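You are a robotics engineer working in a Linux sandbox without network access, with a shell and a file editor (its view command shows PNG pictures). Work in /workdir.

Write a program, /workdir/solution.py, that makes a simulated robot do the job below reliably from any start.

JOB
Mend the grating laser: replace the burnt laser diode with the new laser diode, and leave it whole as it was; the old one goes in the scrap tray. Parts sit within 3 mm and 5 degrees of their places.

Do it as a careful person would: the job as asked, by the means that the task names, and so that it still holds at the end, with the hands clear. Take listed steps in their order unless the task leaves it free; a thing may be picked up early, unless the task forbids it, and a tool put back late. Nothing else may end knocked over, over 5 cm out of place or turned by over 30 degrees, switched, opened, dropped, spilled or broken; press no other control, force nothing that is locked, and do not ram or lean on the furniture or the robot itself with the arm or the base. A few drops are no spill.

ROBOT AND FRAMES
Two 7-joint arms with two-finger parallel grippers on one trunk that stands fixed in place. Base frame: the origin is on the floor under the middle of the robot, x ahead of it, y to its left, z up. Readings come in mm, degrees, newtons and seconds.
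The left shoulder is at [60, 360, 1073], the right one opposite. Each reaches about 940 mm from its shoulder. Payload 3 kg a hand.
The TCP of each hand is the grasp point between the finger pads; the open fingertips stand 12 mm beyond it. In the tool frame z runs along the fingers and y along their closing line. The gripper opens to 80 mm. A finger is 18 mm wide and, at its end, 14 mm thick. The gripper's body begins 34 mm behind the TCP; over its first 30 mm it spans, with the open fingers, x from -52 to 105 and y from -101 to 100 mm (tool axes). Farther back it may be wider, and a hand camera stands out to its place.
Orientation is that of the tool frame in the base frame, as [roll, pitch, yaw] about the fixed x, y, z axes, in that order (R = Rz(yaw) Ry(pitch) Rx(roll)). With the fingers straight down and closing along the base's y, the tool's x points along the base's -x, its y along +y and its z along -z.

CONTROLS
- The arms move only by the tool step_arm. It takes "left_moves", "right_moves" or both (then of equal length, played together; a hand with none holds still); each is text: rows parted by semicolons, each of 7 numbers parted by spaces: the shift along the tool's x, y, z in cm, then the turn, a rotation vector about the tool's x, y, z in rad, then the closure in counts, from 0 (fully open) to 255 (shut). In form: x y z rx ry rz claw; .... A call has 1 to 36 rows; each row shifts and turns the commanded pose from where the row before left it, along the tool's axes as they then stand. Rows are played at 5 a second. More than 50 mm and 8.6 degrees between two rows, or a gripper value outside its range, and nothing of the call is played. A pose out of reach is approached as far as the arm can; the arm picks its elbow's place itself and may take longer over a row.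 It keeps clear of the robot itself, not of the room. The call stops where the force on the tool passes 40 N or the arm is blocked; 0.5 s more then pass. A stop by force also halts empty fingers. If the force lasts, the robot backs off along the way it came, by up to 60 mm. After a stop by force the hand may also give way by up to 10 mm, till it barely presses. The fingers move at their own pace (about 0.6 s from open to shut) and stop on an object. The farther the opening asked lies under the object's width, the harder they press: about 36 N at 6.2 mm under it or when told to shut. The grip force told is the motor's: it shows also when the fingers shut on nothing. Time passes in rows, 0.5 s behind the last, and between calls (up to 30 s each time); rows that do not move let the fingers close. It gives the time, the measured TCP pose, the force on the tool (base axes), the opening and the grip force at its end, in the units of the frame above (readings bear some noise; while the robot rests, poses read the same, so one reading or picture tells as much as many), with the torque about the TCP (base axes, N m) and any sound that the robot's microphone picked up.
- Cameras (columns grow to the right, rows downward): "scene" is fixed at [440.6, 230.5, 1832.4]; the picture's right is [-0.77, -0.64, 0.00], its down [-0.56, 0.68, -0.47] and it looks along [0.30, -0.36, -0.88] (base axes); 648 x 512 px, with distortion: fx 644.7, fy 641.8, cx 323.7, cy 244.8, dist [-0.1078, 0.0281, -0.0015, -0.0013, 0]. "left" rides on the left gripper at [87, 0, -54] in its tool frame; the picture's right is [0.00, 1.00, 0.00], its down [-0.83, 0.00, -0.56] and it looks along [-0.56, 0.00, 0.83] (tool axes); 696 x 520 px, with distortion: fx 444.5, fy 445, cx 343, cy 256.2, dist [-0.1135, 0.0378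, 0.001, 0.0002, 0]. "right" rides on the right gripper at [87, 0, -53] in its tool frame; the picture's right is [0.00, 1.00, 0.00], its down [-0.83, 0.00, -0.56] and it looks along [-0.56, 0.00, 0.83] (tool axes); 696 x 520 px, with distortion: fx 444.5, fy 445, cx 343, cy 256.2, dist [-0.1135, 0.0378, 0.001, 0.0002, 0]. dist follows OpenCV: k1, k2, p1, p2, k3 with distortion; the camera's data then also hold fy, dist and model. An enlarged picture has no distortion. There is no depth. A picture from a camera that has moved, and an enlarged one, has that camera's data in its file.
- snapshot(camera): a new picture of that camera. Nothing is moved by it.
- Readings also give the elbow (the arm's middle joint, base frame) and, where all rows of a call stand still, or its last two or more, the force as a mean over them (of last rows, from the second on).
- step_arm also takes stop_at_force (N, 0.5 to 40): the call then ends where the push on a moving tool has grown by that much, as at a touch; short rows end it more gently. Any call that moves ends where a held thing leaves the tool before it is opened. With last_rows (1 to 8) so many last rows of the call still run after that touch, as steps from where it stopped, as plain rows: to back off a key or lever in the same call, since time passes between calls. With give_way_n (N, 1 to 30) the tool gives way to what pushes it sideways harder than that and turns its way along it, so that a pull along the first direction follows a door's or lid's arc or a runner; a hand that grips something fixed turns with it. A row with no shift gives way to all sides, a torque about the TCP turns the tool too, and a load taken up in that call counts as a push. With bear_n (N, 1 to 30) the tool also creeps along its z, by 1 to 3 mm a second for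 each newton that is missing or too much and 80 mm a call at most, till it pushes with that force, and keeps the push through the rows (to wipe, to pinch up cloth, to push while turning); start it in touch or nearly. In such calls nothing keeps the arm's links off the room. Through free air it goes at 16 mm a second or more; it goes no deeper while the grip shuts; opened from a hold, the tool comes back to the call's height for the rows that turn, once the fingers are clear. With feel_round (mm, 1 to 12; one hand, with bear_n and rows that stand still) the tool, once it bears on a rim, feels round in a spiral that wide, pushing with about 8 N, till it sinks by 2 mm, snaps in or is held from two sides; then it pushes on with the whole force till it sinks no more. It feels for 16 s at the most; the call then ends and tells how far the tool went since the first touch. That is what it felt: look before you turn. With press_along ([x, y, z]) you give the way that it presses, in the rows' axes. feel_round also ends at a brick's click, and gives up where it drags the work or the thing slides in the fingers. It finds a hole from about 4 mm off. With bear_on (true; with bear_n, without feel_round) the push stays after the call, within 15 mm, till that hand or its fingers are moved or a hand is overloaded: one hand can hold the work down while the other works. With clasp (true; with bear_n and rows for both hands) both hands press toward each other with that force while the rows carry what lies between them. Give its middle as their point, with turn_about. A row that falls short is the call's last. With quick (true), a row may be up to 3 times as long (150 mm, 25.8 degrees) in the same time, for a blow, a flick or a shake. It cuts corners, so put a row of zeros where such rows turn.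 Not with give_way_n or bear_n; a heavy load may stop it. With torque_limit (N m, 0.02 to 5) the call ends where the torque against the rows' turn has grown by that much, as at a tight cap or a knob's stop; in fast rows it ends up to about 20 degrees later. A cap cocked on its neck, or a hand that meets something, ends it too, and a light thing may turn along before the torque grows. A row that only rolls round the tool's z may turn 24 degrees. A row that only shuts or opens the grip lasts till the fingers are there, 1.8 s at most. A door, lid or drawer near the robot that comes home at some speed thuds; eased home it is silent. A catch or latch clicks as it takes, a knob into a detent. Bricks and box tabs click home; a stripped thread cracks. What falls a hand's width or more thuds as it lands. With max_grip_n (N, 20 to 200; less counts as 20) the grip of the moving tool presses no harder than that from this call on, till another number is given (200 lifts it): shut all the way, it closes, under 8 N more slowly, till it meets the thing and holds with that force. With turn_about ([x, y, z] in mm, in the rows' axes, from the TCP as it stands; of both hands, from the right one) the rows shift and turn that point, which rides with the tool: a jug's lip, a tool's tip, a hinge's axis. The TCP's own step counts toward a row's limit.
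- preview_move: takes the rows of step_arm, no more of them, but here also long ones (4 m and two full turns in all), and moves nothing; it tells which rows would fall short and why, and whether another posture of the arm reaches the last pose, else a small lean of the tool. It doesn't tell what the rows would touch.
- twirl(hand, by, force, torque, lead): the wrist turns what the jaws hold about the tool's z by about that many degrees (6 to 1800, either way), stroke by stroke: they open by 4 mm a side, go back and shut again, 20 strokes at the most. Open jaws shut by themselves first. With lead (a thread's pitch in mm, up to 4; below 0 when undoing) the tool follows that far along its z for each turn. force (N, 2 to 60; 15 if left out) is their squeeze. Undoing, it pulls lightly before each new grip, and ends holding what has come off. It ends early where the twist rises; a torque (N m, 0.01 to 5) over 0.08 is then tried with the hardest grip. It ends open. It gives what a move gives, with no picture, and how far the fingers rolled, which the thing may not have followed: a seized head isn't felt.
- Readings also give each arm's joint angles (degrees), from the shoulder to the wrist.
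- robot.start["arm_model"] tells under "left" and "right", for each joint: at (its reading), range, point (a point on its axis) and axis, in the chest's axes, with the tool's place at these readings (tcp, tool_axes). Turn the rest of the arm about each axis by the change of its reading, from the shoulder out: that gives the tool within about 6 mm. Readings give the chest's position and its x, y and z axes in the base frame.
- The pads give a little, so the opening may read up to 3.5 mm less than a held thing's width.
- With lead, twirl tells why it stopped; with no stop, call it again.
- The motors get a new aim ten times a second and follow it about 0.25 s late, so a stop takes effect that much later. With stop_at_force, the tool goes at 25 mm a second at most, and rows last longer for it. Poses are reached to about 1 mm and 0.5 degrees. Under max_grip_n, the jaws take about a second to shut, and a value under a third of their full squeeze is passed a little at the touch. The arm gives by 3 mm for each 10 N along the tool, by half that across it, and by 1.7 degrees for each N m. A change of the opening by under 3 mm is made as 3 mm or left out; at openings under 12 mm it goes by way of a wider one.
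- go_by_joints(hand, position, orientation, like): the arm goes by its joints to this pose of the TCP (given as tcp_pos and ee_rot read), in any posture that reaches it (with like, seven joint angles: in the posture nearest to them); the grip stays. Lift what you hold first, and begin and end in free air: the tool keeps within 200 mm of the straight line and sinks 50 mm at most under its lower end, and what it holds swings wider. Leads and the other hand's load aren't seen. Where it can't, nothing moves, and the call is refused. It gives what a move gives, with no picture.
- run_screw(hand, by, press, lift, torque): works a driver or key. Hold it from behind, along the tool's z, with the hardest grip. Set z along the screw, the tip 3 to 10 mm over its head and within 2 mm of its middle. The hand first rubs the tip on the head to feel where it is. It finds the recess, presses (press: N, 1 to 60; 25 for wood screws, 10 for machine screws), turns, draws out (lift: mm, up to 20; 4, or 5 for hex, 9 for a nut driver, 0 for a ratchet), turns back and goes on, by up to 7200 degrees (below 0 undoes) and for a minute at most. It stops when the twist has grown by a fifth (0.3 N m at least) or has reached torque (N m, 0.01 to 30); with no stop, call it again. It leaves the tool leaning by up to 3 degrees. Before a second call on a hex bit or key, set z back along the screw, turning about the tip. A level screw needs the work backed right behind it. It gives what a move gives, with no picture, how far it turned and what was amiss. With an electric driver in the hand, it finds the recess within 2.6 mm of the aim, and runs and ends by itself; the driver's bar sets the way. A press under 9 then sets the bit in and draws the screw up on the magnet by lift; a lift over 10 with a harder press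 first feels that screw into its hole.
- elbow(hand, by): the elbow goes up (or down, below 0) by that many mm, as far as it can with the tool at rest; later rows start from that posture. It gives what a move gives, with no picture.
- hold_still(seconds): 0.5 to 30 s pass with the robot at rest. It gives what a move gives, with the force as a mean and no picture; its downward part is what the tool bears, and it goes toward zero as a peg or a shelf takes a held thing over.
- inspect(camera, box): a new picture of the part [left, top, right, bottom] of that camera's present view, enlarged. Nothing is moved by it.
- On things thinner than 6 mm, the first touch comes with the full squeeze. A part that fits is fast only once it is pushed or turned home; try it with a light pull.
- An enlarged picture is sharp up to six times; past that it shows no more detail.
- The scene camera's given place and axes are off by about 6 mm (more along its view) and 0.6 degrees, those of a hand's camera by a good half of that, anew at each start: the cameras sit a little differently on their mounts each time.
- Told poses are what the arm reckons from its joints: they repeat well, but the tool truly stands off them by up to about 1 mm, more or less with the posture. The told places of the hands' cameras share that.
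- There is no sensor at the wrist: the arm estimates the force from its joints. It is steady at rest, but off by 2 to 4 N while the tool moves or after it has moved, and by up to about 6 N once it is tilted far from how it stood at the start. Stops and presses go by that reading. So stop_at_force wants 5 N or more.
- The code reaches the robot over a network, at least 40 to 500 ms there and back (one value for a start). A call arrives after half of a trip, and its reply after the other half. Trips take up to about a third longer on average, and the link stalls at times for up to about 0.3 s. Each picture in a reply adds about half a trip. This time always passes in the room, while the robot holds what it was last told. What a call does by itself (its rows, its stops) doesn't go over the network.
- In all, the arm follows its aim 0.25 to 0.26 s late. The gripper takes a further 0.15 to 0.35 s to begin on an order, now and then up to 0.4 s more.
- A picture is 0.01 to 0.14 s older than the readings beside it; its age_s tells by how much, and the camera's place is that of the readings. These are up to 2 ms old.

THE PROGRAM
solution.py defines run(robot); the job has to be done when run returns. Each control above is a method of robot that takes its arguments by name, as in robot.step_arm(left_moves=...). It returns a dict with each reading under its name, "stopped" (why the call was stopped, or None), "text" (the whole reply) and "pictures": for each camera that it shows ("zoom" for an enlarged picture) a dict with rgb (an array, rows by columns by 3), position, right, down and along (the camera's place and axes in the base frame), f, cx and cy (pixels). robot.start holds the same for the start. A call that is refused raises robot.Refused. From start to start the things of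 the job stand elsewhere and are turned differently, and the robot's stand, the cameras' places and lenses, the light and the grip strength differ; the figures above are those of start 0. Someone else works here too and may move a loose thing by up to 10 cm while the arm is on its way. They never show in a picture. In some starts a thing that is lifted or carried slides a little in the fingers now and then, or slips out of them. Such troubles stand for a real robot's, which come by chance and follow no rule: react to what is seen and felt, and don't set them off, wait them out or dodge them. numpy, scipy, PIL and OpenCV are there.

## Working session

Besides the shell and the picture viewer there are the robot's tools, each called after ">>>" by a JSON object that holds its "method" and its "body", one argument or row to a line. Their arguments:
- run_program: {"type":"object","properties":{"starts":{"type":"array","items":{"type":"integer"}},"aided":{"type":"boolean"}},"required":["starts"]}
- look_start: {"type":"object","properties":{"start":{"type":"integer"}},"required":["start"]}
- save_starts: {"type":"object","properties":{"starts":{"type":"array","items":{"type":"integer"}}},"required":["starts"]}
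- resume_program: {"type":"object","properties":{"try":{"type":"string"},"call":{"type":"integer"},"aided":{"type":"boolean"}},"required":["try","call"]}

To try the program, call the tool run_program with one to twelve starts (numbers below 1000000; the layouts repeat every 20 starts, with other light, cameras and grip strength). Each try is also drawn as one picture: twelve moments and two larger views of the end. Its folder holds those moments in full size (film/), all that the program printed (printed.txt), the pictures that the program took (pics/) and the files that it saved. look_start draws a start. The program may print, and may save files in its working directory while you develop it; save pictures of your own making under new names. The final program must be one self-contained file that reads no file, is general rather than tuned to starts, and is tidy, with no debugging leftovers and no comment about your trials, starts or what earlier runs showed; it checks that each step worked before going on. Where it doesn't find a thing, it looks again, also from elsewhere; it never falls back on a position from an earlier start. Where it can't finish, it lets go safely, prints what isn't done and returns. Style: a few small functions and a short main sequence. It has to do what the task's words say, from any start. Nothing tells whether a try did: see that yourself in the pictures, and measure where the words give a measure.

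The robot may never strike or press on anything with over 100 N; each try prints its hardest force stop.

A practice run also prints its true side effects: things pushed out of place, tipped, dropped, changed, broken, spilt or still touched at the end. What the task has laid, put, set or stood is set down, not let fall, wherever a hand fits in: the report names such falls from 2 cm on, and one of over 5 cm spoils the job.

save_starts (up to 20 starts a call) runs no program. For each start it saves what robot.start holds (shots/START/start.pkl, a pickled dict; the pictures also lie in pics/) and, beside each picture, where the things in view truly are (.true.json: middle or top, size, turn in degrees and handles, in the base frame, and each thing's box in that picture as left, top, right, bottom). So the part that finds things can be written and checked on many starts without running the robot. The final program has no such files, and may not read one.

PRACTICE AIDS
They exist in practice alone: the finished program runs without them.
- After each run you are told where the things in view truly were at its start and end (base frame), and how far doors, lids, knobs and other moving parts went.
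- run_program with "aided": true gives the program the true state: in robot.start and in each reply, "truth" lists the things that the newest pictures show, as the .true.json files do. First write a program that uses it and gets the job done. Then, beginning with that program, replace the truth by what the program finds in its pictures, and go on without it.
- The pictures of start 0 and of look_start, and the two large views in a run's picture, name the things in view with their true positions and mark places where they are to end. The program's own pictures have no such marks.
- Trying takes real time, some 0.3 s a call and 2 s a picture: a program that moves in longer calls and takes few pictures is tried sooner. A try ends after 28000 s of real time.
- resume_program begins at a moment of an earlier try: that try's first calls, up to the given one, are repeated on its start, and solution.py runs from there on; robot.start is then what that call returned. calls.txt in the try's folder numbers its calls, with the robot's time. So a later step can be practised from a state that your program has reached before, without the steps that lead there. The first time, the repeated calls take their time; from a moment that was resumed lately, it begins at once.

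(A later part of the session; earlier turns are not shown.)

```bash
cd /workdir; ls; wc -l src/*; cat src/a_*.py src/b_*.py
```

```text
__pycache__
build.sh
dev
pics
runs
shots
solution.py
src
start0
  270 src/a_vision.py
   64 src/b_things.py
  184 src/c_arm.py
  222 src/d_bench.py
  392 src/e_job.py
 1132 total
"""Mend the grating laser: hood off, burnt diode into the scrap tray, new diode in, hood on.

Lengths are mm and angles degrees. A pose is a 4 x 4 matrix. A station is a hand's pose as
[x, y, z, yaw, lean, tilt]: all angles zero is fingers down with the camera towards the robot,
and a positive lean lowers the camera.
"""
import copy
import re
from contextlib import suppress
from itertools import product

import cv2
import numpy as np
from numpy.linalg import inv, norm
from scipy.spatial.distance import cdist
from scipy.spatial.transform import Rotation


class Trouble(Exception):
    """A step did not work out."""


# ---------------------------------------------------------------- geometry

def pose(place=(0, 0, 0), yaw=0, pitch=0, roll=0):
    T = np.eye(4)
    T[:3, :3] = Rotation.from_euler('ZYX', [yaw, pitch, roll], degrees=True).as_matrix()
    T[:3, 3] = place
    return T


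def apply(T, points):
    return np.asarray(points, float) @ T[:3, :3].T + T[:3, 3]


def nudge(T, motion):
    """T shifted along, and turned on the spot about, the base's x, y and z."""
    N = pose(T[:3, 3] + motion[:3], *motion[:2:-1])
    N[:3, :3] = N[:3, :3] @ T[:3, :3]
    return N


def turned(T, yaw):
    return nudge(T, np.array([0, 0, 0, 0, 0, yaw]))


def heading(T):
    return np.degrees(np.arctan2(-T[0, 1], T[1, 1]))


def upright(T):
    return T[2, 2] > .9


def level(T):
    """The pose in which a thing comes to rest: upright if it nearly is, else on its side."""
    return pose(T[:3, 3], heading(T)) if upright(T) else pose(T[:3, 3], np.degrees(np.arctan2(T[1, 2], T[0, 2])), 90)


def near(A, B, distance, angle=180):
    return all(np.less_equal(apart(A, B), (distance, angle)))


def apart(A, B):
    """Distance and angle between two poses."""
    return norm(A[:3, 3] - B[:3, 3]), np.degrees(Rotation.from_matrix((inv(A) @ B)[:3, :3]).magnitude())


def tool(station):
    return pose(station[:3], station[3], -station[4], station[5]) @ np.diag([-1, 1, -1, 1])


def raised(station, by):
    return station + np.array([0, 0, by, 0, 0, 0])


def between(a, b, step=25):
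    """Stations from a (left out) to b, a row apart."""
    return np.linspace(a, b, int(max(norm((b - a)[:3]) / step, norm((b - a)[3:]) / 6)) + 2)[1:]


def grid(*axes):
    return np.stack(np.meshgrid(*axes, indexing='ij'), -1).reshape(-1, len(axes)).astype(float)


def prism(x, y, z, cut=0.):
    """Corners of a box whose upright edges are chamfered."""
    inset = np.array([cut, -cut])
    return np.vstack([grid(x + inset, y, z), grid(x, y + inset, z)])


def lathe(*rings):
    """Points of a round body, from (radius, z) pairs."""
    angle = np.arange(32) * np.pi / 16
    return np.vstack([np.stack([r * np.cos(angle), r * np.sin(angle), 0 * angle + z], 1) for r, z in rings])


def shell(boxes, step=5):
    """Points on the faces of boxes, each given as its x, y and z ranges."""
    points = [grid(*[np.linspace(a, b, int((b - a) / step) + 2) for a, b in box]) for box in boxes]
    return np.vstack([p[(p[:, :, None] == box).any((1, 2))] for p, box in zip(points, boxes)])


def gap(T, boxes, points):
    """Least distance from boxes at pose T to points; negative where a point is inside."""
    local, low, high = T[:3, :3].T @ points.T - (T[:3, 3] @ T[:3, :3])[:, None], boxes[..., :1], boxes[..., 1:]
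    local = local.compress(((local > low.min(0) - 15) & (local < high.max(0) + 15)).all(0), axis=1)
    out = np.maximum(low - local, local - high)
    return (norm(np.maximum(out, 0), axis=1) + np.minimum(out.max(1), 0)).min(initial=15)


def lowest(T, boxes):
    return T[2, 3] + (boxes * T[2, :3, None]).min(2).sum(1).min()


# ---------------------------------------------------------------- pictures

# Ranges of log(red / green), log(blue / green) and log brightness, relative to the bare bench.
COLOURS = {
    'teal': ((-9, -.3), (-.3, .4), (-9, 9)),
    'blue': ((-9, -.15), (.45, 9), (-9, 9)),
    'red': ((.55, 9), (-.15, 9), (-9, 9)),
    'copper': ((.33, 9), (-9, -.2), (-9, 9)),
    'brass': ((.1, .5), (-9, -.35), (-9, 9)),
    'black': ((-.3, .35), (-.4, .4), (-9, -.45)),
    'slate': ((-.2, .03), (.02, .4), (-9, -.2)),
}


class Picture:
    """An undistorted picture with its camera."""

    def __init__(self, data, white=None, offset=(0, 0, 0)):
        self.K = np.array([[data['f'], 0, data['cx']], [0, data.get('fy', data['f']), data['cy']], [0, 0, 1]])
        self.axes = np.array([data['right'], data['down'], data['along']])
        self.place = data['position'] + np.dot(offset, self.axes)
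        self.lens = np.array(data.get('dist', [0] * 5), float)
        self.rgb = cv2.undistort(data['rgb'], self.K, self.lens).astype(np.float32)
        self.size = np.array(self.rgb.shape[1::-1])
        log = np.log(cv2.GaussianBlur(self.rgb, (0, 0), .8) + 6)
        self.tone = np.stack([log[..., 0] - log[..., 1], log[..., 2] - log[..., 1], log.mean(2)], -1)
        self.white = np.median(self.tone, (0, 1)) if white is None else white
        self.masks = {}

    def within(self, T):
        """The same picture with its camera told in the frame T."""
        pic = copy.copy(self)
        pic.place, pic.axes = apply(inv(T), self.place), self.axes @ T[:3, :3]
        return pic

    def project(self, points):
        v = (points - self.place) @ self.axes.T @ self.K.T
        return v[..., :2] / np.maximum(v[..., 2:], 1)

    def scale(self, point):
        return self.K[0, 0] / norm(point - self.place)

    def mask(self, colour):
        if colour not in self.masks:
            low, high = np.transpose(COLOURS[colour]) + self.white
            self.masks[colour] = ((self.tone > low) & (self.tone < high)).all(2).astype(np.float32)
        return self.masks[colour]

    def at(self, image, points, outside=0):
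        """The image's values where the points show."""
        uv = np.round(self.project(points)).astype(int)
        seen = np.clip(uv, 0, self.size - 1)
        return np.where((seen == uv).all(-1), image[seen[..., 1], seen[..., 0]], outside)


def sample(image, uv):
    return cv2.remap(image, uv.astype(np.float32), None, cv2.INTER_LINEAR, borderMode=cv2.BORDER_REPLICATE)


def outline(pic, model, T):
    """Yield colour, model points and outward normals along the silhouette of each convex part.
    It is left out where it runs into a part of the same colour, unless it is that of a flat top."""
    pixels = [pic.project(apply(T, points)).astype(np.float32) for _, points in model]
    hulls = [cv2.convexHull(uv, returnPoints=False)[:, 0] for uv in pixels]
    for i, (colour, points) in enumerate(model):
        ring = np.append(hulls[i], hulls[i][0])
        step = np.diff(pixels[i][ring], axis=0)
        length = np.append(0, norm(step, axis=1).cumsum())
        at = np.linspace(0, length[-1], int(np.clip(length[-1] / 3, 8, 200)), endpoint=False) + .1
        edge = np.clip(np.searchsorted(length, at) - 1, 0, len(step) - 1)
        own = np.stack([np.interp(at, length, c) for c in points[ring].T], 1)
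        normal = step[edge][:, ::-1] * [1, -1] / np.maximum(np.diff(length)[edge, None], 1e-6)
        uv = pic.project(apply(T, own))
        keep = ((uv > 4) & (uv < pic.size - 5)).all(1)
        for j, (other, _) in enumerate(model):
            if j != i and other == colour and np.ptp(points[:, 2]):
                keep &= [cv2.pointPolygonTest(pixels[j][hulls[j]], tuple(q), False) < 0 for q in uv + 3 * normal]
        if keep.any():
            yield colour, own[keep], normal[keep]


def match(pic, model, T, reach):
    """Seek each outline point's edge within `reach` pixels. Give rows of model point, pixel and
    normal, and the number of points tried."""
    rows, count = [np.zeros((0, 7))], 0
    offsets = np.arange(-reach - 4, reach + 5)
    for colour, own, normal in outline(pic, model, T):
        lines = pic.project(apply(T, own))[:, None] + offsets[:, None] * normal[:, None]
        rgb, mask = sample(pic.rgb, lines), sample(pic.mask(colour), lines)
        slope = norm(rgb[:, 2:] - rgb[:, :-2], axis=2)
        (inner, outer), sides = [(v[:, 1:-7] + v[:, 2:-6], v[:, 7:-1] + v[:, 8:]) for v in (mask, rgb)]
        least = 6 + .1 * rgb[:, 4:-4].mean(2)
        sharp, contrast = slope[:, 3:-3] > least, norm(sides[0] - sides[1], axis=2) > 3 * least
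        worth = np.where((inner - outer > .8) & contrast, 1, .2 * (sharp & (inner > 1)))
        score = worth * slope[:, 3:-3] / (1 + np.abs(offsets[4:-4]) / reach)
        best = score.argmax(1)
        weight = np.take_along_axis(slope, best[:, None] + np.arange(1, 6), 1) ** 2 + 1e-6
        pixel = lines[np.arange(len(own)), best + 4] + normal * (weight @ np.arange(-2, 3) / weight.sum(1))[:, None]
        rows.append(np.hstack([own, pixel, normal])[score.max(1) > 0])
        count += len(own)
    return np.vstack(rows), count


def fit(pic, model, seed, play, reach=5.):
    """Fit a model's outline to the picture; `play` is the seed's doubt along and about x, y and z.
    Give the share of the outline that lies on edges, and the pose."""
    def misses(q):
        uv = pic.project(apply(nudge(seed, q * play), rows[:, :3]))
        return ((uv - rows[:, 3:5]) * rows[:, 5:]).sum(1) / scale

    scale, q = pic.scale(seed[:3, 3]), np.zeros(6)
    for mm in np.geomspace(reach, .4, 8):
        rows, count = match(pic, model, nudge(seed, q * play), int(mm * scale + 3))
        if len(rows) < 12:
            return 0, seed
        for _ in range(2):
            miss = misses(q)
            slope = np.array([misses(q + d) - miss for d in 1e-3 * np.eye(6)]) / 1e-3
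            weight = (.04 + .3 / scale) ** -2 / len(rows) / (1 + (miss / (mm / 1.5 + .5 / scale)) ** 2) ** 2
            q = q - np.linalg.solve(slope * weight @ slope.T + np.eye(6), slope * weight @ miss + q)
    return np.sum(np.abs(misses(q)) < .25 + 1 / scale) / max(count, 40), nudge(seed, q * play)


def fits(pic, model, seeds, play, reach):
    """The fits from several seeds, the best first."""
    return sorted((fit(pic, model, seed, play, reach) for seed in seeds), key=lambda f: -f[0])


def likeness(pic, model, T, shifts):
    """For each shift of T, how well the model's colours fill its outline and stop at it."""
    score = 0
    for colour, points in model:
        centre, sides = points.mean(0), np.diag(np.ptp(points, axis=0) / 2)[:2]
        spokes = np.vstack([points[::1 + len(points) // 20] - centre] + 2 * [sides, -sides])
        for size, weight in ((.5, .5), (.85, 1), (1.3, -1)):
            score += weight * pic.at(pic.mask(colour), apply(T, centre + size * spokes) + shifts[:, None]).mean(1)
    return score


def guesses(pic, model, rest, count=6):
    """The likeliest poses of a model that lies like `rest`, but anywhere on the bench round it and turned anyhow."""
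    colour, points = model[0]
    size, middle = np.ptp(points, axis=0), apply(rest, points.mean(0))
    cells = middle + grid(np.arange(-260, 260, size.min() / 8), np.arange(-450, 450, size.min() / 8), [0])
    cells = cells[pic.at(cv2.blur(pic.mask(colour), (5, 5)), cells) > .5]
    cells = cells[::1 + len(cells) // 3000]
    yaws = np.arange(0, 360, 12)
    starts = [pose(yaw=yaw) @ pose(-middle) @ rest for yaw in yaws]
    scores = np.array([likeness(pic, model, T, cells) for T in starts])
    for _ in range(count):
        if scores.max(initial=0) < .5:
            return
        turn, cell = np.unravel_index(scores.argmax(), scores.shape)
        yield from (turned(pose(cells[cell]) @ starts[turn], yaw) for yaw in (0, -18, 18))
        scores[np.ix_((yaws - yaws[turn] + 30) % 180 < 60, norm(cells - cells[cell], axis=1) < .6 * size.max())] = 0


# ---------------------------------------------------------------- things

class Thing:
    """`model` is its coloured convex parts, `boxes` its bulk, `rests` the poses in which it may lie
    relative to the bench top, `play` the doubt of such a pose, and `proof` the share of its outline
    that has to be seen where it is not expected."""

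    def __init__(self, name, model, boxes, rests=(np.eye(4),), play=(8, 8, 2, 0, 0, 10), proof=.5):
        self.name, self.model, self.rests, self.play, self.proof = name, model, rests, np.array(play), proof
        self.boxes = np.array(boxes, float)
        self.points = shell(self.boxes)
        self.pose = None

    def bulk(self):
        return apply(self.pose, self.points)

    def variants(self, T):
        """Poses for which T may have been mistaken: a little aside and, of a diode, higher or end for end."""
        twins = [pose((0, 0, z)) for z in (5, 10)] if upright(T) else [pose((0, 0, z), roll=180) for z in (0, -10)]
        poses = [T] + [T @ twin for twin in twins if self.name.endswith('diode')]
        return [pose(shift) @ S for S in poses for shift in grid((0, -6, 6), (0, -6, 6), [0])]


PLATE = 30  # heights above the bench
LEDGE = 24
TRAY_FLOOR = 4
COVER = pose((0, 0, LEDGE))  # the closed hood in the laser's frame
SOCKET = pose((-30, 0, 58.7))  # a seated diode in the laser's frame
LYING = pose((0, 0, 8), 0, 90)  # a diode on the bench, its pin towards -x


def make_diode(name, colour):
    body, pin = lathe((8, -12.5), (8, 11.1), (7, 12.4)), lathe((4.5, -12.5), (4.5, -21.6), (3.5, -22.6))
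    return Thing(name, [('brass', pin), (colour, body)], [[(-8, 8), (-8, 8), (-22.5, 12.5)]],
                 [pose((0, 0, z)) @ LYING for z in (0, PLATE)], (5, 5, 2, 0, 0, 10), .61)


def make_hood():
    handle = np.vstack([prism((-25.5, 25.5), (-6.8, 6.8), (57, 75.5), 1.5), prism((-24, 24), (-5.3, 5.3), (77,))])
    body, top = prism((-63.2, 63.2), (-39.2, 39.2), (0, 56.3), .4), prism((-63, 63), (-39, 39), (56.4,), .4)
    return Thing('hood', [('teal', body), ('teal', top), ('black', handle)],
                 [[(-64, 64), (-40, 40), (0, 57)], [(-26, 26), (-7, 7), (57, 77)]],
                 [pose((0, 0, z)) for z in (0, LEDGE)], (8, 8, 5, 1, 1, 10))


def make_laser():
    barrel = lathe((5.4, -16), (5.4, -9))[:, ::-1] + (0, 0, 37.2)
    mount = apply(pose((35.7, 5.2, 0), 45), prism((-5.9, 5.9), (-10.9, 10.9), (30, 50)))
    return Thing('laser', [('copper', prism((-44, -16), (-14, 14), (30, 46), 2)), ('black', barrel), ('black', mount)],
                 [[(-66, 66), (-42, 42), (0, 24)], [(-60, 60), (-36, 36), (24, 30)], [(-44, -16), (-14, 14), (30, 46)],
                  [(-16, -9), (-6, 6), (30, 43)], [(23, 52), (-7, 20), (30, 50)]])


def make_tray():
    return Thing('scrap tray', [('red', prism((-45, 45), (-35, 35), (1, 21), 5))],
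                 [[(x - 2, x + 2), (-35, 35), (0, 22)] for x in (-43, 43)] +
                 [[(-45, 45), (y - 2, y + 2), (0, 22)] for y in (-33, 33)])


def make_holder():
    return Thing('diode holder', [('slate', prism((-19, 19), (-36, 36), z, 2)) for z in ((0, 18), (18,))],
                 [[(-19, 19), (-36, 36), (0, 18)]])
```

```bash
cd /workdir; cat src/c_*.py src/d_*.py
```

```text
# ---------------------------------------------------------------- arms

PAD = np.array([(10.4, -1.5, 8.6), (10.4, 9.2, 8.6), (10.4, 9.3, -5.4), (-7, -.15, -6.5), (-7, 8.2, -6.5),
                (-4.3, -1.2, 7), (-.3, -1.6, 8.6)])  # a finger pad's outline, y from its gripping face
HAND = np.array([[(-21, 21), (-102, 102), (-105, -34)], [(-26, 26), (-85, 85), (-105, -50)], [(-32, 32), (-55, 55), (-105, -50)],
                 [(-53, -19), (-17, 17), (-82, -44)], [(73, 97), (-14, 14), (-82, -48)],
                 [(25, 110), (-14, 14), (-100, -63)], [(-52, 46), (-82, 82), (-147, -105)],
                 [(-48, 48), (-48, 48), (-260, -147)]], float)
HAND_SHELL = shell(HAND, 10)
REACH = 716  # from the shoulder to the wrist


def fingers(opening):
    return np.array([[(-9, 9), sorted((s * opening / 2, s * (opening / 2 + thick))), z]
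                     for s in (-1, 1) for thick, z in ((15, (-6, 12)), (21, (-18, -6)), (27, (-34, -18)))], float)


def hand_points(T, opening):
    return apply(T, np.vstack([HAND_SHELL, shell(fingers(opening))]))


def on_tips(station, opening):
    """The tool's pose when the fingertips, not the TCP, are at the station's height."""
    return tool(raised(station, station[2] - lowest(tool(station), fingers(opening))))


class Arm:
    def __init__(self, robot, side):
        self.robot, self.side, self.sign = robot, side, 1 if side == 'left' else -1
        self.shoulder = np.add(robot.start['chest position'], robot.start['arm_model'][side]['point'][0])
        self.load = self.grip = self.white = None  # grip: the load's pose in the tool frame
        self.opening, self.offset, self.snapped = 80, np.zeros(3), False
        self.read(robot.start)
        self.posture = self.joints

    def read(self, reply):
        self.T = pose(reply[self.side + '_tcp_pos'], *reply[self.side + '_ee_rot'][::-1])
        self.station, self.width = self.station_of(self.T), reply[self.side + '_grip_width']
        self.joints, self.force = list(reply[self.side + '_joint angles']), norm(reply[self.side + '_force'])
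        self.snapped |= bool(re.search('heard:.*snap', reply.get('text', '')))

    def station_of(self, T):
        yaw, pitch, tilt = Rotation.from_matrix(T[:3, :3] * [-1, 1, -1]).as_euler('ZYX', degrees=True)
        middle = -72 * self.sign  # of the wrist's range
        return np.array([*T[:3, 3], (yaw - middle + 180) % 360 - 180 + middle, -pitch, tilt])

    def wrist(self, T):
        towards = apply(inv(T), self.shoulder)[:2]
        return apply(T, [*(88 * towards / norm(towards)), -207])

    def slack(self, station):
        """How far the station lies inside the arm's reach and its wrist's range."""
        span = max(norm(self.wrist(tool(raised(station, z))) - self.shoulder) for z in (0, 50))
        out = station[:2] - self.shoulder[:2]
        twist = self.sign * (np.degrees(np.arctan2(out[1], out[0])) - station[3])
        outwards = station[4] * np.cos(np.radians(twist))
        return min(REACH - span, span - 360 - 2 * outwards, (twist + 105) / 1.5, (195 - twist) / 1.5)

    def over(self, station):
        return near(self.T, tool(raised(station, 60)), 16, 20)

    def within_reach(self, station):
        while norm(self.wrist(tool(station)) - self.shoulder) > REACH:
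            station = station + np.append(self.shoulder - station[:3], [0, 0, 0]) * [.01, .01, 0, 0, 0, 0]
        return station

    def rows(self, stations):
        poses = [self.T] + [tool(s) for s in stations]
        steps = [inv(a) @ b for a, b in zip(poses, poses[1:])]
        return [[*(d[:3, 3] / 10), *Rotation.from_matrix(d[:3, :3]).as_rotvec()] for d in steps]

    def moves(self, rows):
        claw = round(255 * (1 - self.opening / 80))
        return {self.side + '_moves': '; '.join(' '.join(f'{v:.5f}' for v in row) + f' {claw}' for row in rows)}

    def can_follow(self, path):
        rows = self.rows(path[::-1 - len(path) // 36][::-1])
        return re.search('every row is in reach|the other arm', self.robot.preview_move(**self.moves(rows))['text'])

    def play(self, rows, **options):
        for i in range(0, len(rows), 36):
            reply = self.robot.step_arm(**self.moves(rows[i:i + 36]), **options)
            self.read(reply)
            if self.load and self.width < 9:
                raise Trouble(f'the {self.unload().name} left the fingers')
            if reply['stopped']:
                break
        return reply

    def follow(self, path, step=25, **options):
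        legs = [between(a, b, step) for a, b in zip([self.station, *path], path)]
        return self.play(self.rows(np.vstack(legs)), **options)

    def move(self, *path, step=25):
        """Go through free air, and settle on the last station."""
        for _ in range(3):
            stopped = self.follow([*path, path[-1], path[-1]], step)['stopped']
            if stopped or near(self.T, tool(path[-1]), 2.5, 1.5):
                break
            path = path[-1:]
        if stopped or not near(self.T, tool(path[-1]), 5, 3):
            raise Trouble(f'the {self.side} hand did not get through: {stopped or "out of reach"}')

    def unwind(self, station):
        """Go by the joints to a station in free air, back into the arm's first posture."""
        T = tool(station)
        angles = Rotation.from_matrix(T[:3, :3]).as_euler('xyz', degrees=True)
        self.read(self.robot.go_by_joints(hand=self.side, position=T[:3, 3].tolist(), orientation=angles.tolist(),
                                          like=self.posture))

    def lift(self, by, step=10):
        self.move(self.within_reach(raised(self.station, by)), step=step)

    def press(self, force, **options):
        return self.play([[0] * 6] * 8, bear_n=force, press_along=list(-self.T[2, :3]), **options)

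    def touch(self, station, force=7):
        """Go slowly to the station or until something is met; give the height above the station."""
        self.follow([station], 2.5, stop_at_force=force)
        return self.station[2] - station[2]

    def set_opening(self, opening):
        self.opening = opening
        self.play([[0] * 6])

    def unload(self):
        thing, self.load = self.load, None
        thing.pose = self.T @ self.grip
        return thing

    def release(self):
        """Open a little and rise clear."""
        if self.load:
            self.unload()
        self.set_opening(min(self.width + 9, 80))
        self.lift(45)

    def picture(self):
        return Picture(self.robot.snapshot(camera=self.side)['pictures'][self.side], self.white, self.offset)

    def enlarged(self, pic, points):
        """A picture enlarged to the points, or pic itself where they already fill it."""
        uv = pic.project(points)
        half = max(58, .6 * np.ptp(uv[:, 0]) + 10, .8 * np.ptp(uv[:, 1]) + 14) * np.array([1, .75])
        if half[0] > 270:
            return pic
        middle = (uv.min(0) + uv.max(0)) / 2
        middle -= (middle - pic.K[:2, 2]) * -pic.lens[0] * (norm(middle - pic.K[:2, 2]) / pic.K[0, 0]) ** 2
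        middle = np.clip(middle, half, pic.size - half)
        box = [int(v) for v in (*(middle - half), *(middle + half))]
        close = Picture(self.robot.inspect(camera=self.side, box=box)['pictures']['zoom'], pic.white, self.offset)
        points = grid(range(20, close.size[0], 20), range(20, close.size[1], 20), [1]) @ inv(close.K).T @ close.axes
        points = close.place + 100 * points
        gain = np.median(close.at(close.tone[..., 2], points) - pic.at(pic.tone[..., 2], points))
        close.white = pic.white + (0, 0, gain)
        return close

    def calibrate(self):
        """Learn the bench's colour, and the camera's true place from where it shows the open pads."""
        self.white, self.offset = None, np.zeros(3)
        pic = self.picture()
        self.white, pic = pic.white, pic.within(self.T)
        model = [('black', (PAD + (0, self.width / 2, 0)) * (1, s, 1)) for s in (-1, 1)]
        shifts = grid(*[np.arange(-12, 13, 1.5)] * 3)
        seeds = [pose(shifts[likeness(pic, model, np.eye(4), shifts).argmax()]), *map(pose, grid(*[(-3, 0, 3)] * 3))]
        share, T = fits(pic, model, seeds, np.array([5, 5, 5, 0, 0, 0]), 3)[0]
        note('pads', self.side, f'{share:.2f}', -T[:3, 3]) #D
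        if share > .6:
            self.offset = pic.axes @ -T[:3, 3]
        return share > .6

    def measure_grip(self):
        """See how the load sits between the pads, in which it can slide and swivel; small changes are likelier."""
        close = self.enlarged(self.picture(), apply(self.T @ self.grip, self.load.points))
        seeds = [pose((x, 0, z), 0, swivel) @ self.grip for x, z, swivel in grid((0, -6, 6), (0, 6), (0, -8, 8))]
        play = np.array([3, 1, 3, 1, 3, 4 if self.width > 25 else 1])
        share, grip = max(fits(close.within(self.T), self.load.model, seeds, play, 4),
                          key=lambda f: 100 * f[0] - sum(apart(f[1] @ inv(self.grip), np.eye(4))))
        note('grip', self.load.name, f'{share:.2f}', show(inv(self.grip) @ grip), shot=(close, self.load, self.T @ grip)) #D
        if share < .3:
            raise Trouble(f'the {self.load.name} is not seen in the hand')
        self.grip = grip


# ---------------------------------------------------------------- the bench: looking and planning

# Stations of the left hand from the bench's centre, 'aside' from its shoulder. The right one's are mirrored.
POSTS = {'lookout': (-210, 230, 330, -42, 8), 'overhead': (-90, 60, 260, -15, 0), 'aside': (450, 180, 110, -30, 0)}


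def all_round(T, cost=0):
    return [(turned(T, yaw), cost) for yaw in range(0, 360, 12)]


class Bench:
    """What is known of the work, and the two arms."""

    def __init__(self, robot):
        self.arms = [Arm(robot, 'right'), Arm(robot, 'left')]
        self.hood, self.laser, self.tray, self.holder = make_hood(), make_laser(), make_tray(), make_holder()
        self.burnt, self.new = make_diode('burnt diode', 'black'), make_diode('new diode', 'brass')
        self.things = [self.hood, self.laser, self.tray, self.holder, self.burnt, self.new]
        self.centre = np.array([700., 0, 870])  # where to look first; corrected once the hood is seen
        self.views, self.clutter = [], np.zeros((0, 3))
        self.seat = None  # where the hand found the hood, relative to the laser as the watcher sees it
        self.watcher, self.tried = self.arms[0], []

    @property
    def height(self):
        return self.centre[2]

    def other(self, arm):
        return self.arms[arm is self.arms[0]]

    def known(self, *skip):
        return [thing for thing in self.things if thing.pose is not None and thing not in skip]

    def post(self, arm, name):
        x, y, z, yaw, lean = POSTS[name]
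        origin = arm.shoulder if name == 'aside' else self.centre
        return arm.within_reach(np.array([*(origin + (x, y * arm.sign, z)), yaw * arm.sign, lean, 0]))

    def at(self, arm, name):
        return near(arm.T, tool(self.post(arm, name)), 6, 3)

    def withdraw(self, arm):
        """Bring a hand to its lookout, with the arm untwisted."""
        lookout = self.post(arm, 'lookout')
        try:
            if not self.at(arm, 'lookout'):
                self.travel(arm, lookout, 80)
        except Trouble:
            if arm.station[2] < self.height + 150:
                raise
        if not self.at(arm, 'lookout') or max(abs(arm.joints[2]), abs(arm.joints[4])) > 30:
            with suppress(arm.robot.Refused):
                arm.unwind(lookout)

    def park(self, looker=None):
        """Withdraw both hands; one that stands aside stays there unless it is to look."""
        for arm in sorted(self.arms, key=lambda a: (self.at(a, 'aside'), -a.station[2])):
            if arm is looker or not self.at(arm, 'aside'):
                self.withdraw(arm)

    def make_way(self, arm):
        """Leave the whole bench to this arm."""
        other = self.other(arm)
        if not self.at(other, 'aside'):
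            self.withdraw(other)
            other.move(self.post(other, 'aside'))

    def look(self, arm, thing, pic=None):
        """Find the thing with this arm's camera from where it is; where it was last is tried first."""
        pic = pic or arm.picture()

        def confirmed(seeds, proof):
            seen = []
            for share, T in fits(pic, thing.model, seeds, thing.play, max(4, np.ptp(thing.points) / 12)):
                if share > .25 and len(seen) < 3 and not any(near(T, S, 9, 10) for S in seen):
                    seen.append(T)
                    close = arm.enlarged(pic, apply(T, np.vstack([points for _, points in thing.model])))
                    rough_share = share #D
                    share, T = fits(close, thing.model, thing.variants(T), thing.play, 3)[0]
                    note('look', arm.side, thing.name, f'{rough_share:.2f} {share:.2f}', show(T), shot=(close, thing, T)) #D
                    if share > proof:
                        if thing is self.hood and thing.pose is not None and not near(T, thing.pose, np.inf, 90):
                            T = T @ pose(yaw=180)
                        thing.pose = T
                        return True
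            note('look', arm.side, thing.name, 'NOT SEEN', proof, shot=(pic, thing, None)) #D
            return False

        if thing.pose is not None and confirmed(thing.variants(level(thing.pose)), thing.proof - .14):
            return True
        return confirmed([T for rest in thing.rests for T in guesses(pic, thing.model, pose(self.centre) @ rest)], thing.proof)

    def look_round(self, arm, thing):
        """Look at the thing and, in the same picture, at a diode's neighbours."""
        pic = arm.picture()
        found = self.look(arm, thing, pic)
        for other in (self.holder, self.tray, self.laser):
            if found and thing in (self.burnt, self.new) and (other.pose is None or near(other.pose, thing.pose, 90)):
                self.look(arm, other, pic)
        return found

    def search(self, thing, arms=None):
        """Find the thing from the lookouts, else from overhead; give the arm that saw it."""
        for overhead, arm in product((False, True), arms or self.arms):
            self.park(arm)
            if overhead:
                self.make_way(arm)
                self.travel(arm, self.post(arm, 'overhead'), 80)
            if self.look_round(arm, thing):
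                return arm
        raise Trouble(f'the {thing.name} is nowhere to be seen')

    def peer(self, thing):
        """Take a close look at the thing and its neighbours with the nearer hand."""
        arm = self.arms[int(thing.pose[1, 3] > 0)]
        self.make_way(arm)
        self.travel(arm, arm.within_reach(np.array([*thing.pose[:3, 3] + (0, 0, 120), -30 * arm.sign, 0, 0])), 80)
        self.look_round(arm, thing)

    def backdrop(self):
        """Keep-out slope behind the work, where the leaflet leans."""
        foot = 15 + max([self.centre[0] + 100] + [thing.bulk()[:, 0].max() for thing in self.known(self.hood)])
        y, z = grid(np.arange(-500, 500, 12), np.arange(0, 270, 12)).T
        return np.stack([foot + .7 * z, self.centre[1] + y, self.height + z], 1)

    def scenery(self, *skip):
        return np.vstack([self.clutter, self.backdrop()] + [thing.bulk() for thing in self.known(*skip)])

    def obstacles(self, arm, *skip):
        """Points of everything that this arm's hand must keep clear of."""
        other = self.other(arm)
        return np.vstack([self.scenery(arm.load, *skip), hand_points(other.T, other.width)])

    def room(self, arm, station, opening, points, load=None, grip=None):
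        """Least clearance of the hand and its load at a station. The fingers get by with less."""
        T, tips = tool(station), fingers(opening)
        wrist = arm.wrist(T)
        rooms = [gap(T, HAND, points), lowest(T, HAND) - self.height,
                 2 * gap(T, tips, points[points[:, 2] > lowest(T, tips)]) + 1,
                 cdist([wrist], points).min() - 60, wrist[2] - 60 - self.height]
        if load:
            rooms.append(gap(T @ grip, load.boxes, points[points[:, 2] > lowest(T @ grip, load.boxes)]) + 3)
        return min(rooms)

    def best(self, arm, places, grip, opening, points, load=None):
        """Of places, given as (pose, cost), the easiest for a thing in this grip: (ease, station, pose).
        Ease is the clearance, up to 14 mm, less the cost; a place without clearance never wins."""
        found = (-99, None, None)
        for T, cost in places:
            station = arm.station_of(T @ inv(grip))
            cost += norm((station - arm.station)[:4]) / 300 + max(0, -arm.sign * station[1] - 60) / 50
            room = min(arm.slack(station) / 2, 14)
            if room > 0 and room - cost > found[0] and abs(station[5]) < 20:
                seated = near(T, self.laser.pose, 70)
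                room = min(room, self.room(arm, station, opening, points, None if seated else load, grip))
                if room > 0 and room - cost > found[0]:
                    found = room - cost, station, T
        return found

    def plan(self, thing, grips, goals, least, aid=None):
        """The easiest way (arm, grip, opening, station) to take a thing so that it can be put on one of the
        goals, or None. Grips are (pose, opening, cost); aid(arm, station) is the ease of the other hand's part."""
        points, takes = self.scenery(thing), []
        facings = {opening: self.facings(thing, opening) for opening in {grip[1] for grip in grips}}
        for arm, (grip, opening, cost) in product(self.arms, grips):
            for place in facings[opening]:
                ease, station, _ = self.best(arm, [place], grip, opening, points)
                if ease > least:
                    extra = 4 * sum(a is arm and norm(s - station) < 12 for a, s in self.tried) + 2 * (not arm.over(station))
                    takes.append((ease - cost - extra, cost + extra, arm, grip, opening, station))
        top, way, onward = -99, None, {}
        for ease, cost, arm, grip, opening, station in sorted(takes, key=lambda t: -t[0]):
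            if ease > top:
                if (arm, id(grip)) not in onward:
                    onward[arm, id(grip)] = self.best(arm, goals, grip, opening, points, thing)[0]
                later = min(onward[arm, id(grip)], aid(arm, station) if aid else 99)
                ease = min(ease, later - cost)
                if later > least and ease > top and arm.can_follow(self.route(arm, raised(station, 50), 80) + [station]):
                    top, way = ease, (arm, grip, opening, station)
        if way: note('way', thing.name, way[0].side, f'{top:.1f}', way[3], way[2], len(takes)) #D
        return way

    def facings(self, thing, opening):
        """Poses as which a thing may be taken: a lying diode that is free to turn lines up as the fingers close."""
        if thing is self.hood:
            return [(thing.pose, 0)]
        if upright(thing.pose):
            return all_round(thing.pose)
        points = self.scenery(thing)
        places = [(turned(thing.pose, yaw), abs(yaw) / 5) for yaw in np.array([0, -1, 1]) * (15 if opening < 30 else 8)]
        return [p for p in places if gap(p[0], thing.boxes, points) >= min(gap(thing.pose, thing.boxes, points), 1)]

    def route(self, arm, goal, opening):
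        """The lowest clear way to a station: up, across and down."""
        points = self.obstacles(arm)
        for rise in range(0, 241, 15):
            top = min(arm.station[2], goal[2]) + rise
            ends = [raised(s, max(top - s[2], 0)) for s in (arm.station, goal)]
            path = [arm.within_reach(s) for s in (ends[0], *between(*ends))]
            if all(lowest(tool(s), fingers(opening)) > self.height + 15 and
                   self.room(arm, s, opening, points, arm.load, arm.grip) > 14 and
                   (not arm.load or lowest(tool(s) @ arm.grip, arm.load.boxes) > self.height + 15) for s in path):
                break
        return path + [goal]

    def travel(self, arm, goal, opening=None):
        path = self.route(arm, goal, opening or arm.width)
        if opening not in (None, arm.opening):
            arm.move(path[0])
            arm.opening = opening
        arm.move(*path)

    def roughness(self, T, radius):
        """How far from bare the bench looks round T, in the view that shows it best."""
        points = apply(T, grid(*[np.linspace(-r, r, 25) for r in radius], [0]))
        return min(pic.at(edges, points, 9).max() for pic, edges in self.views)

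    def bare_spots(self, xs, ys, radius, count):
        spots = [pose((x, y, self.height)) for x, y in grid(xs, ys)]
        return sorted(((T, 40 * self.roughness(T, radius)) for T in spots), key=lambda s: s[1])[:count]
```

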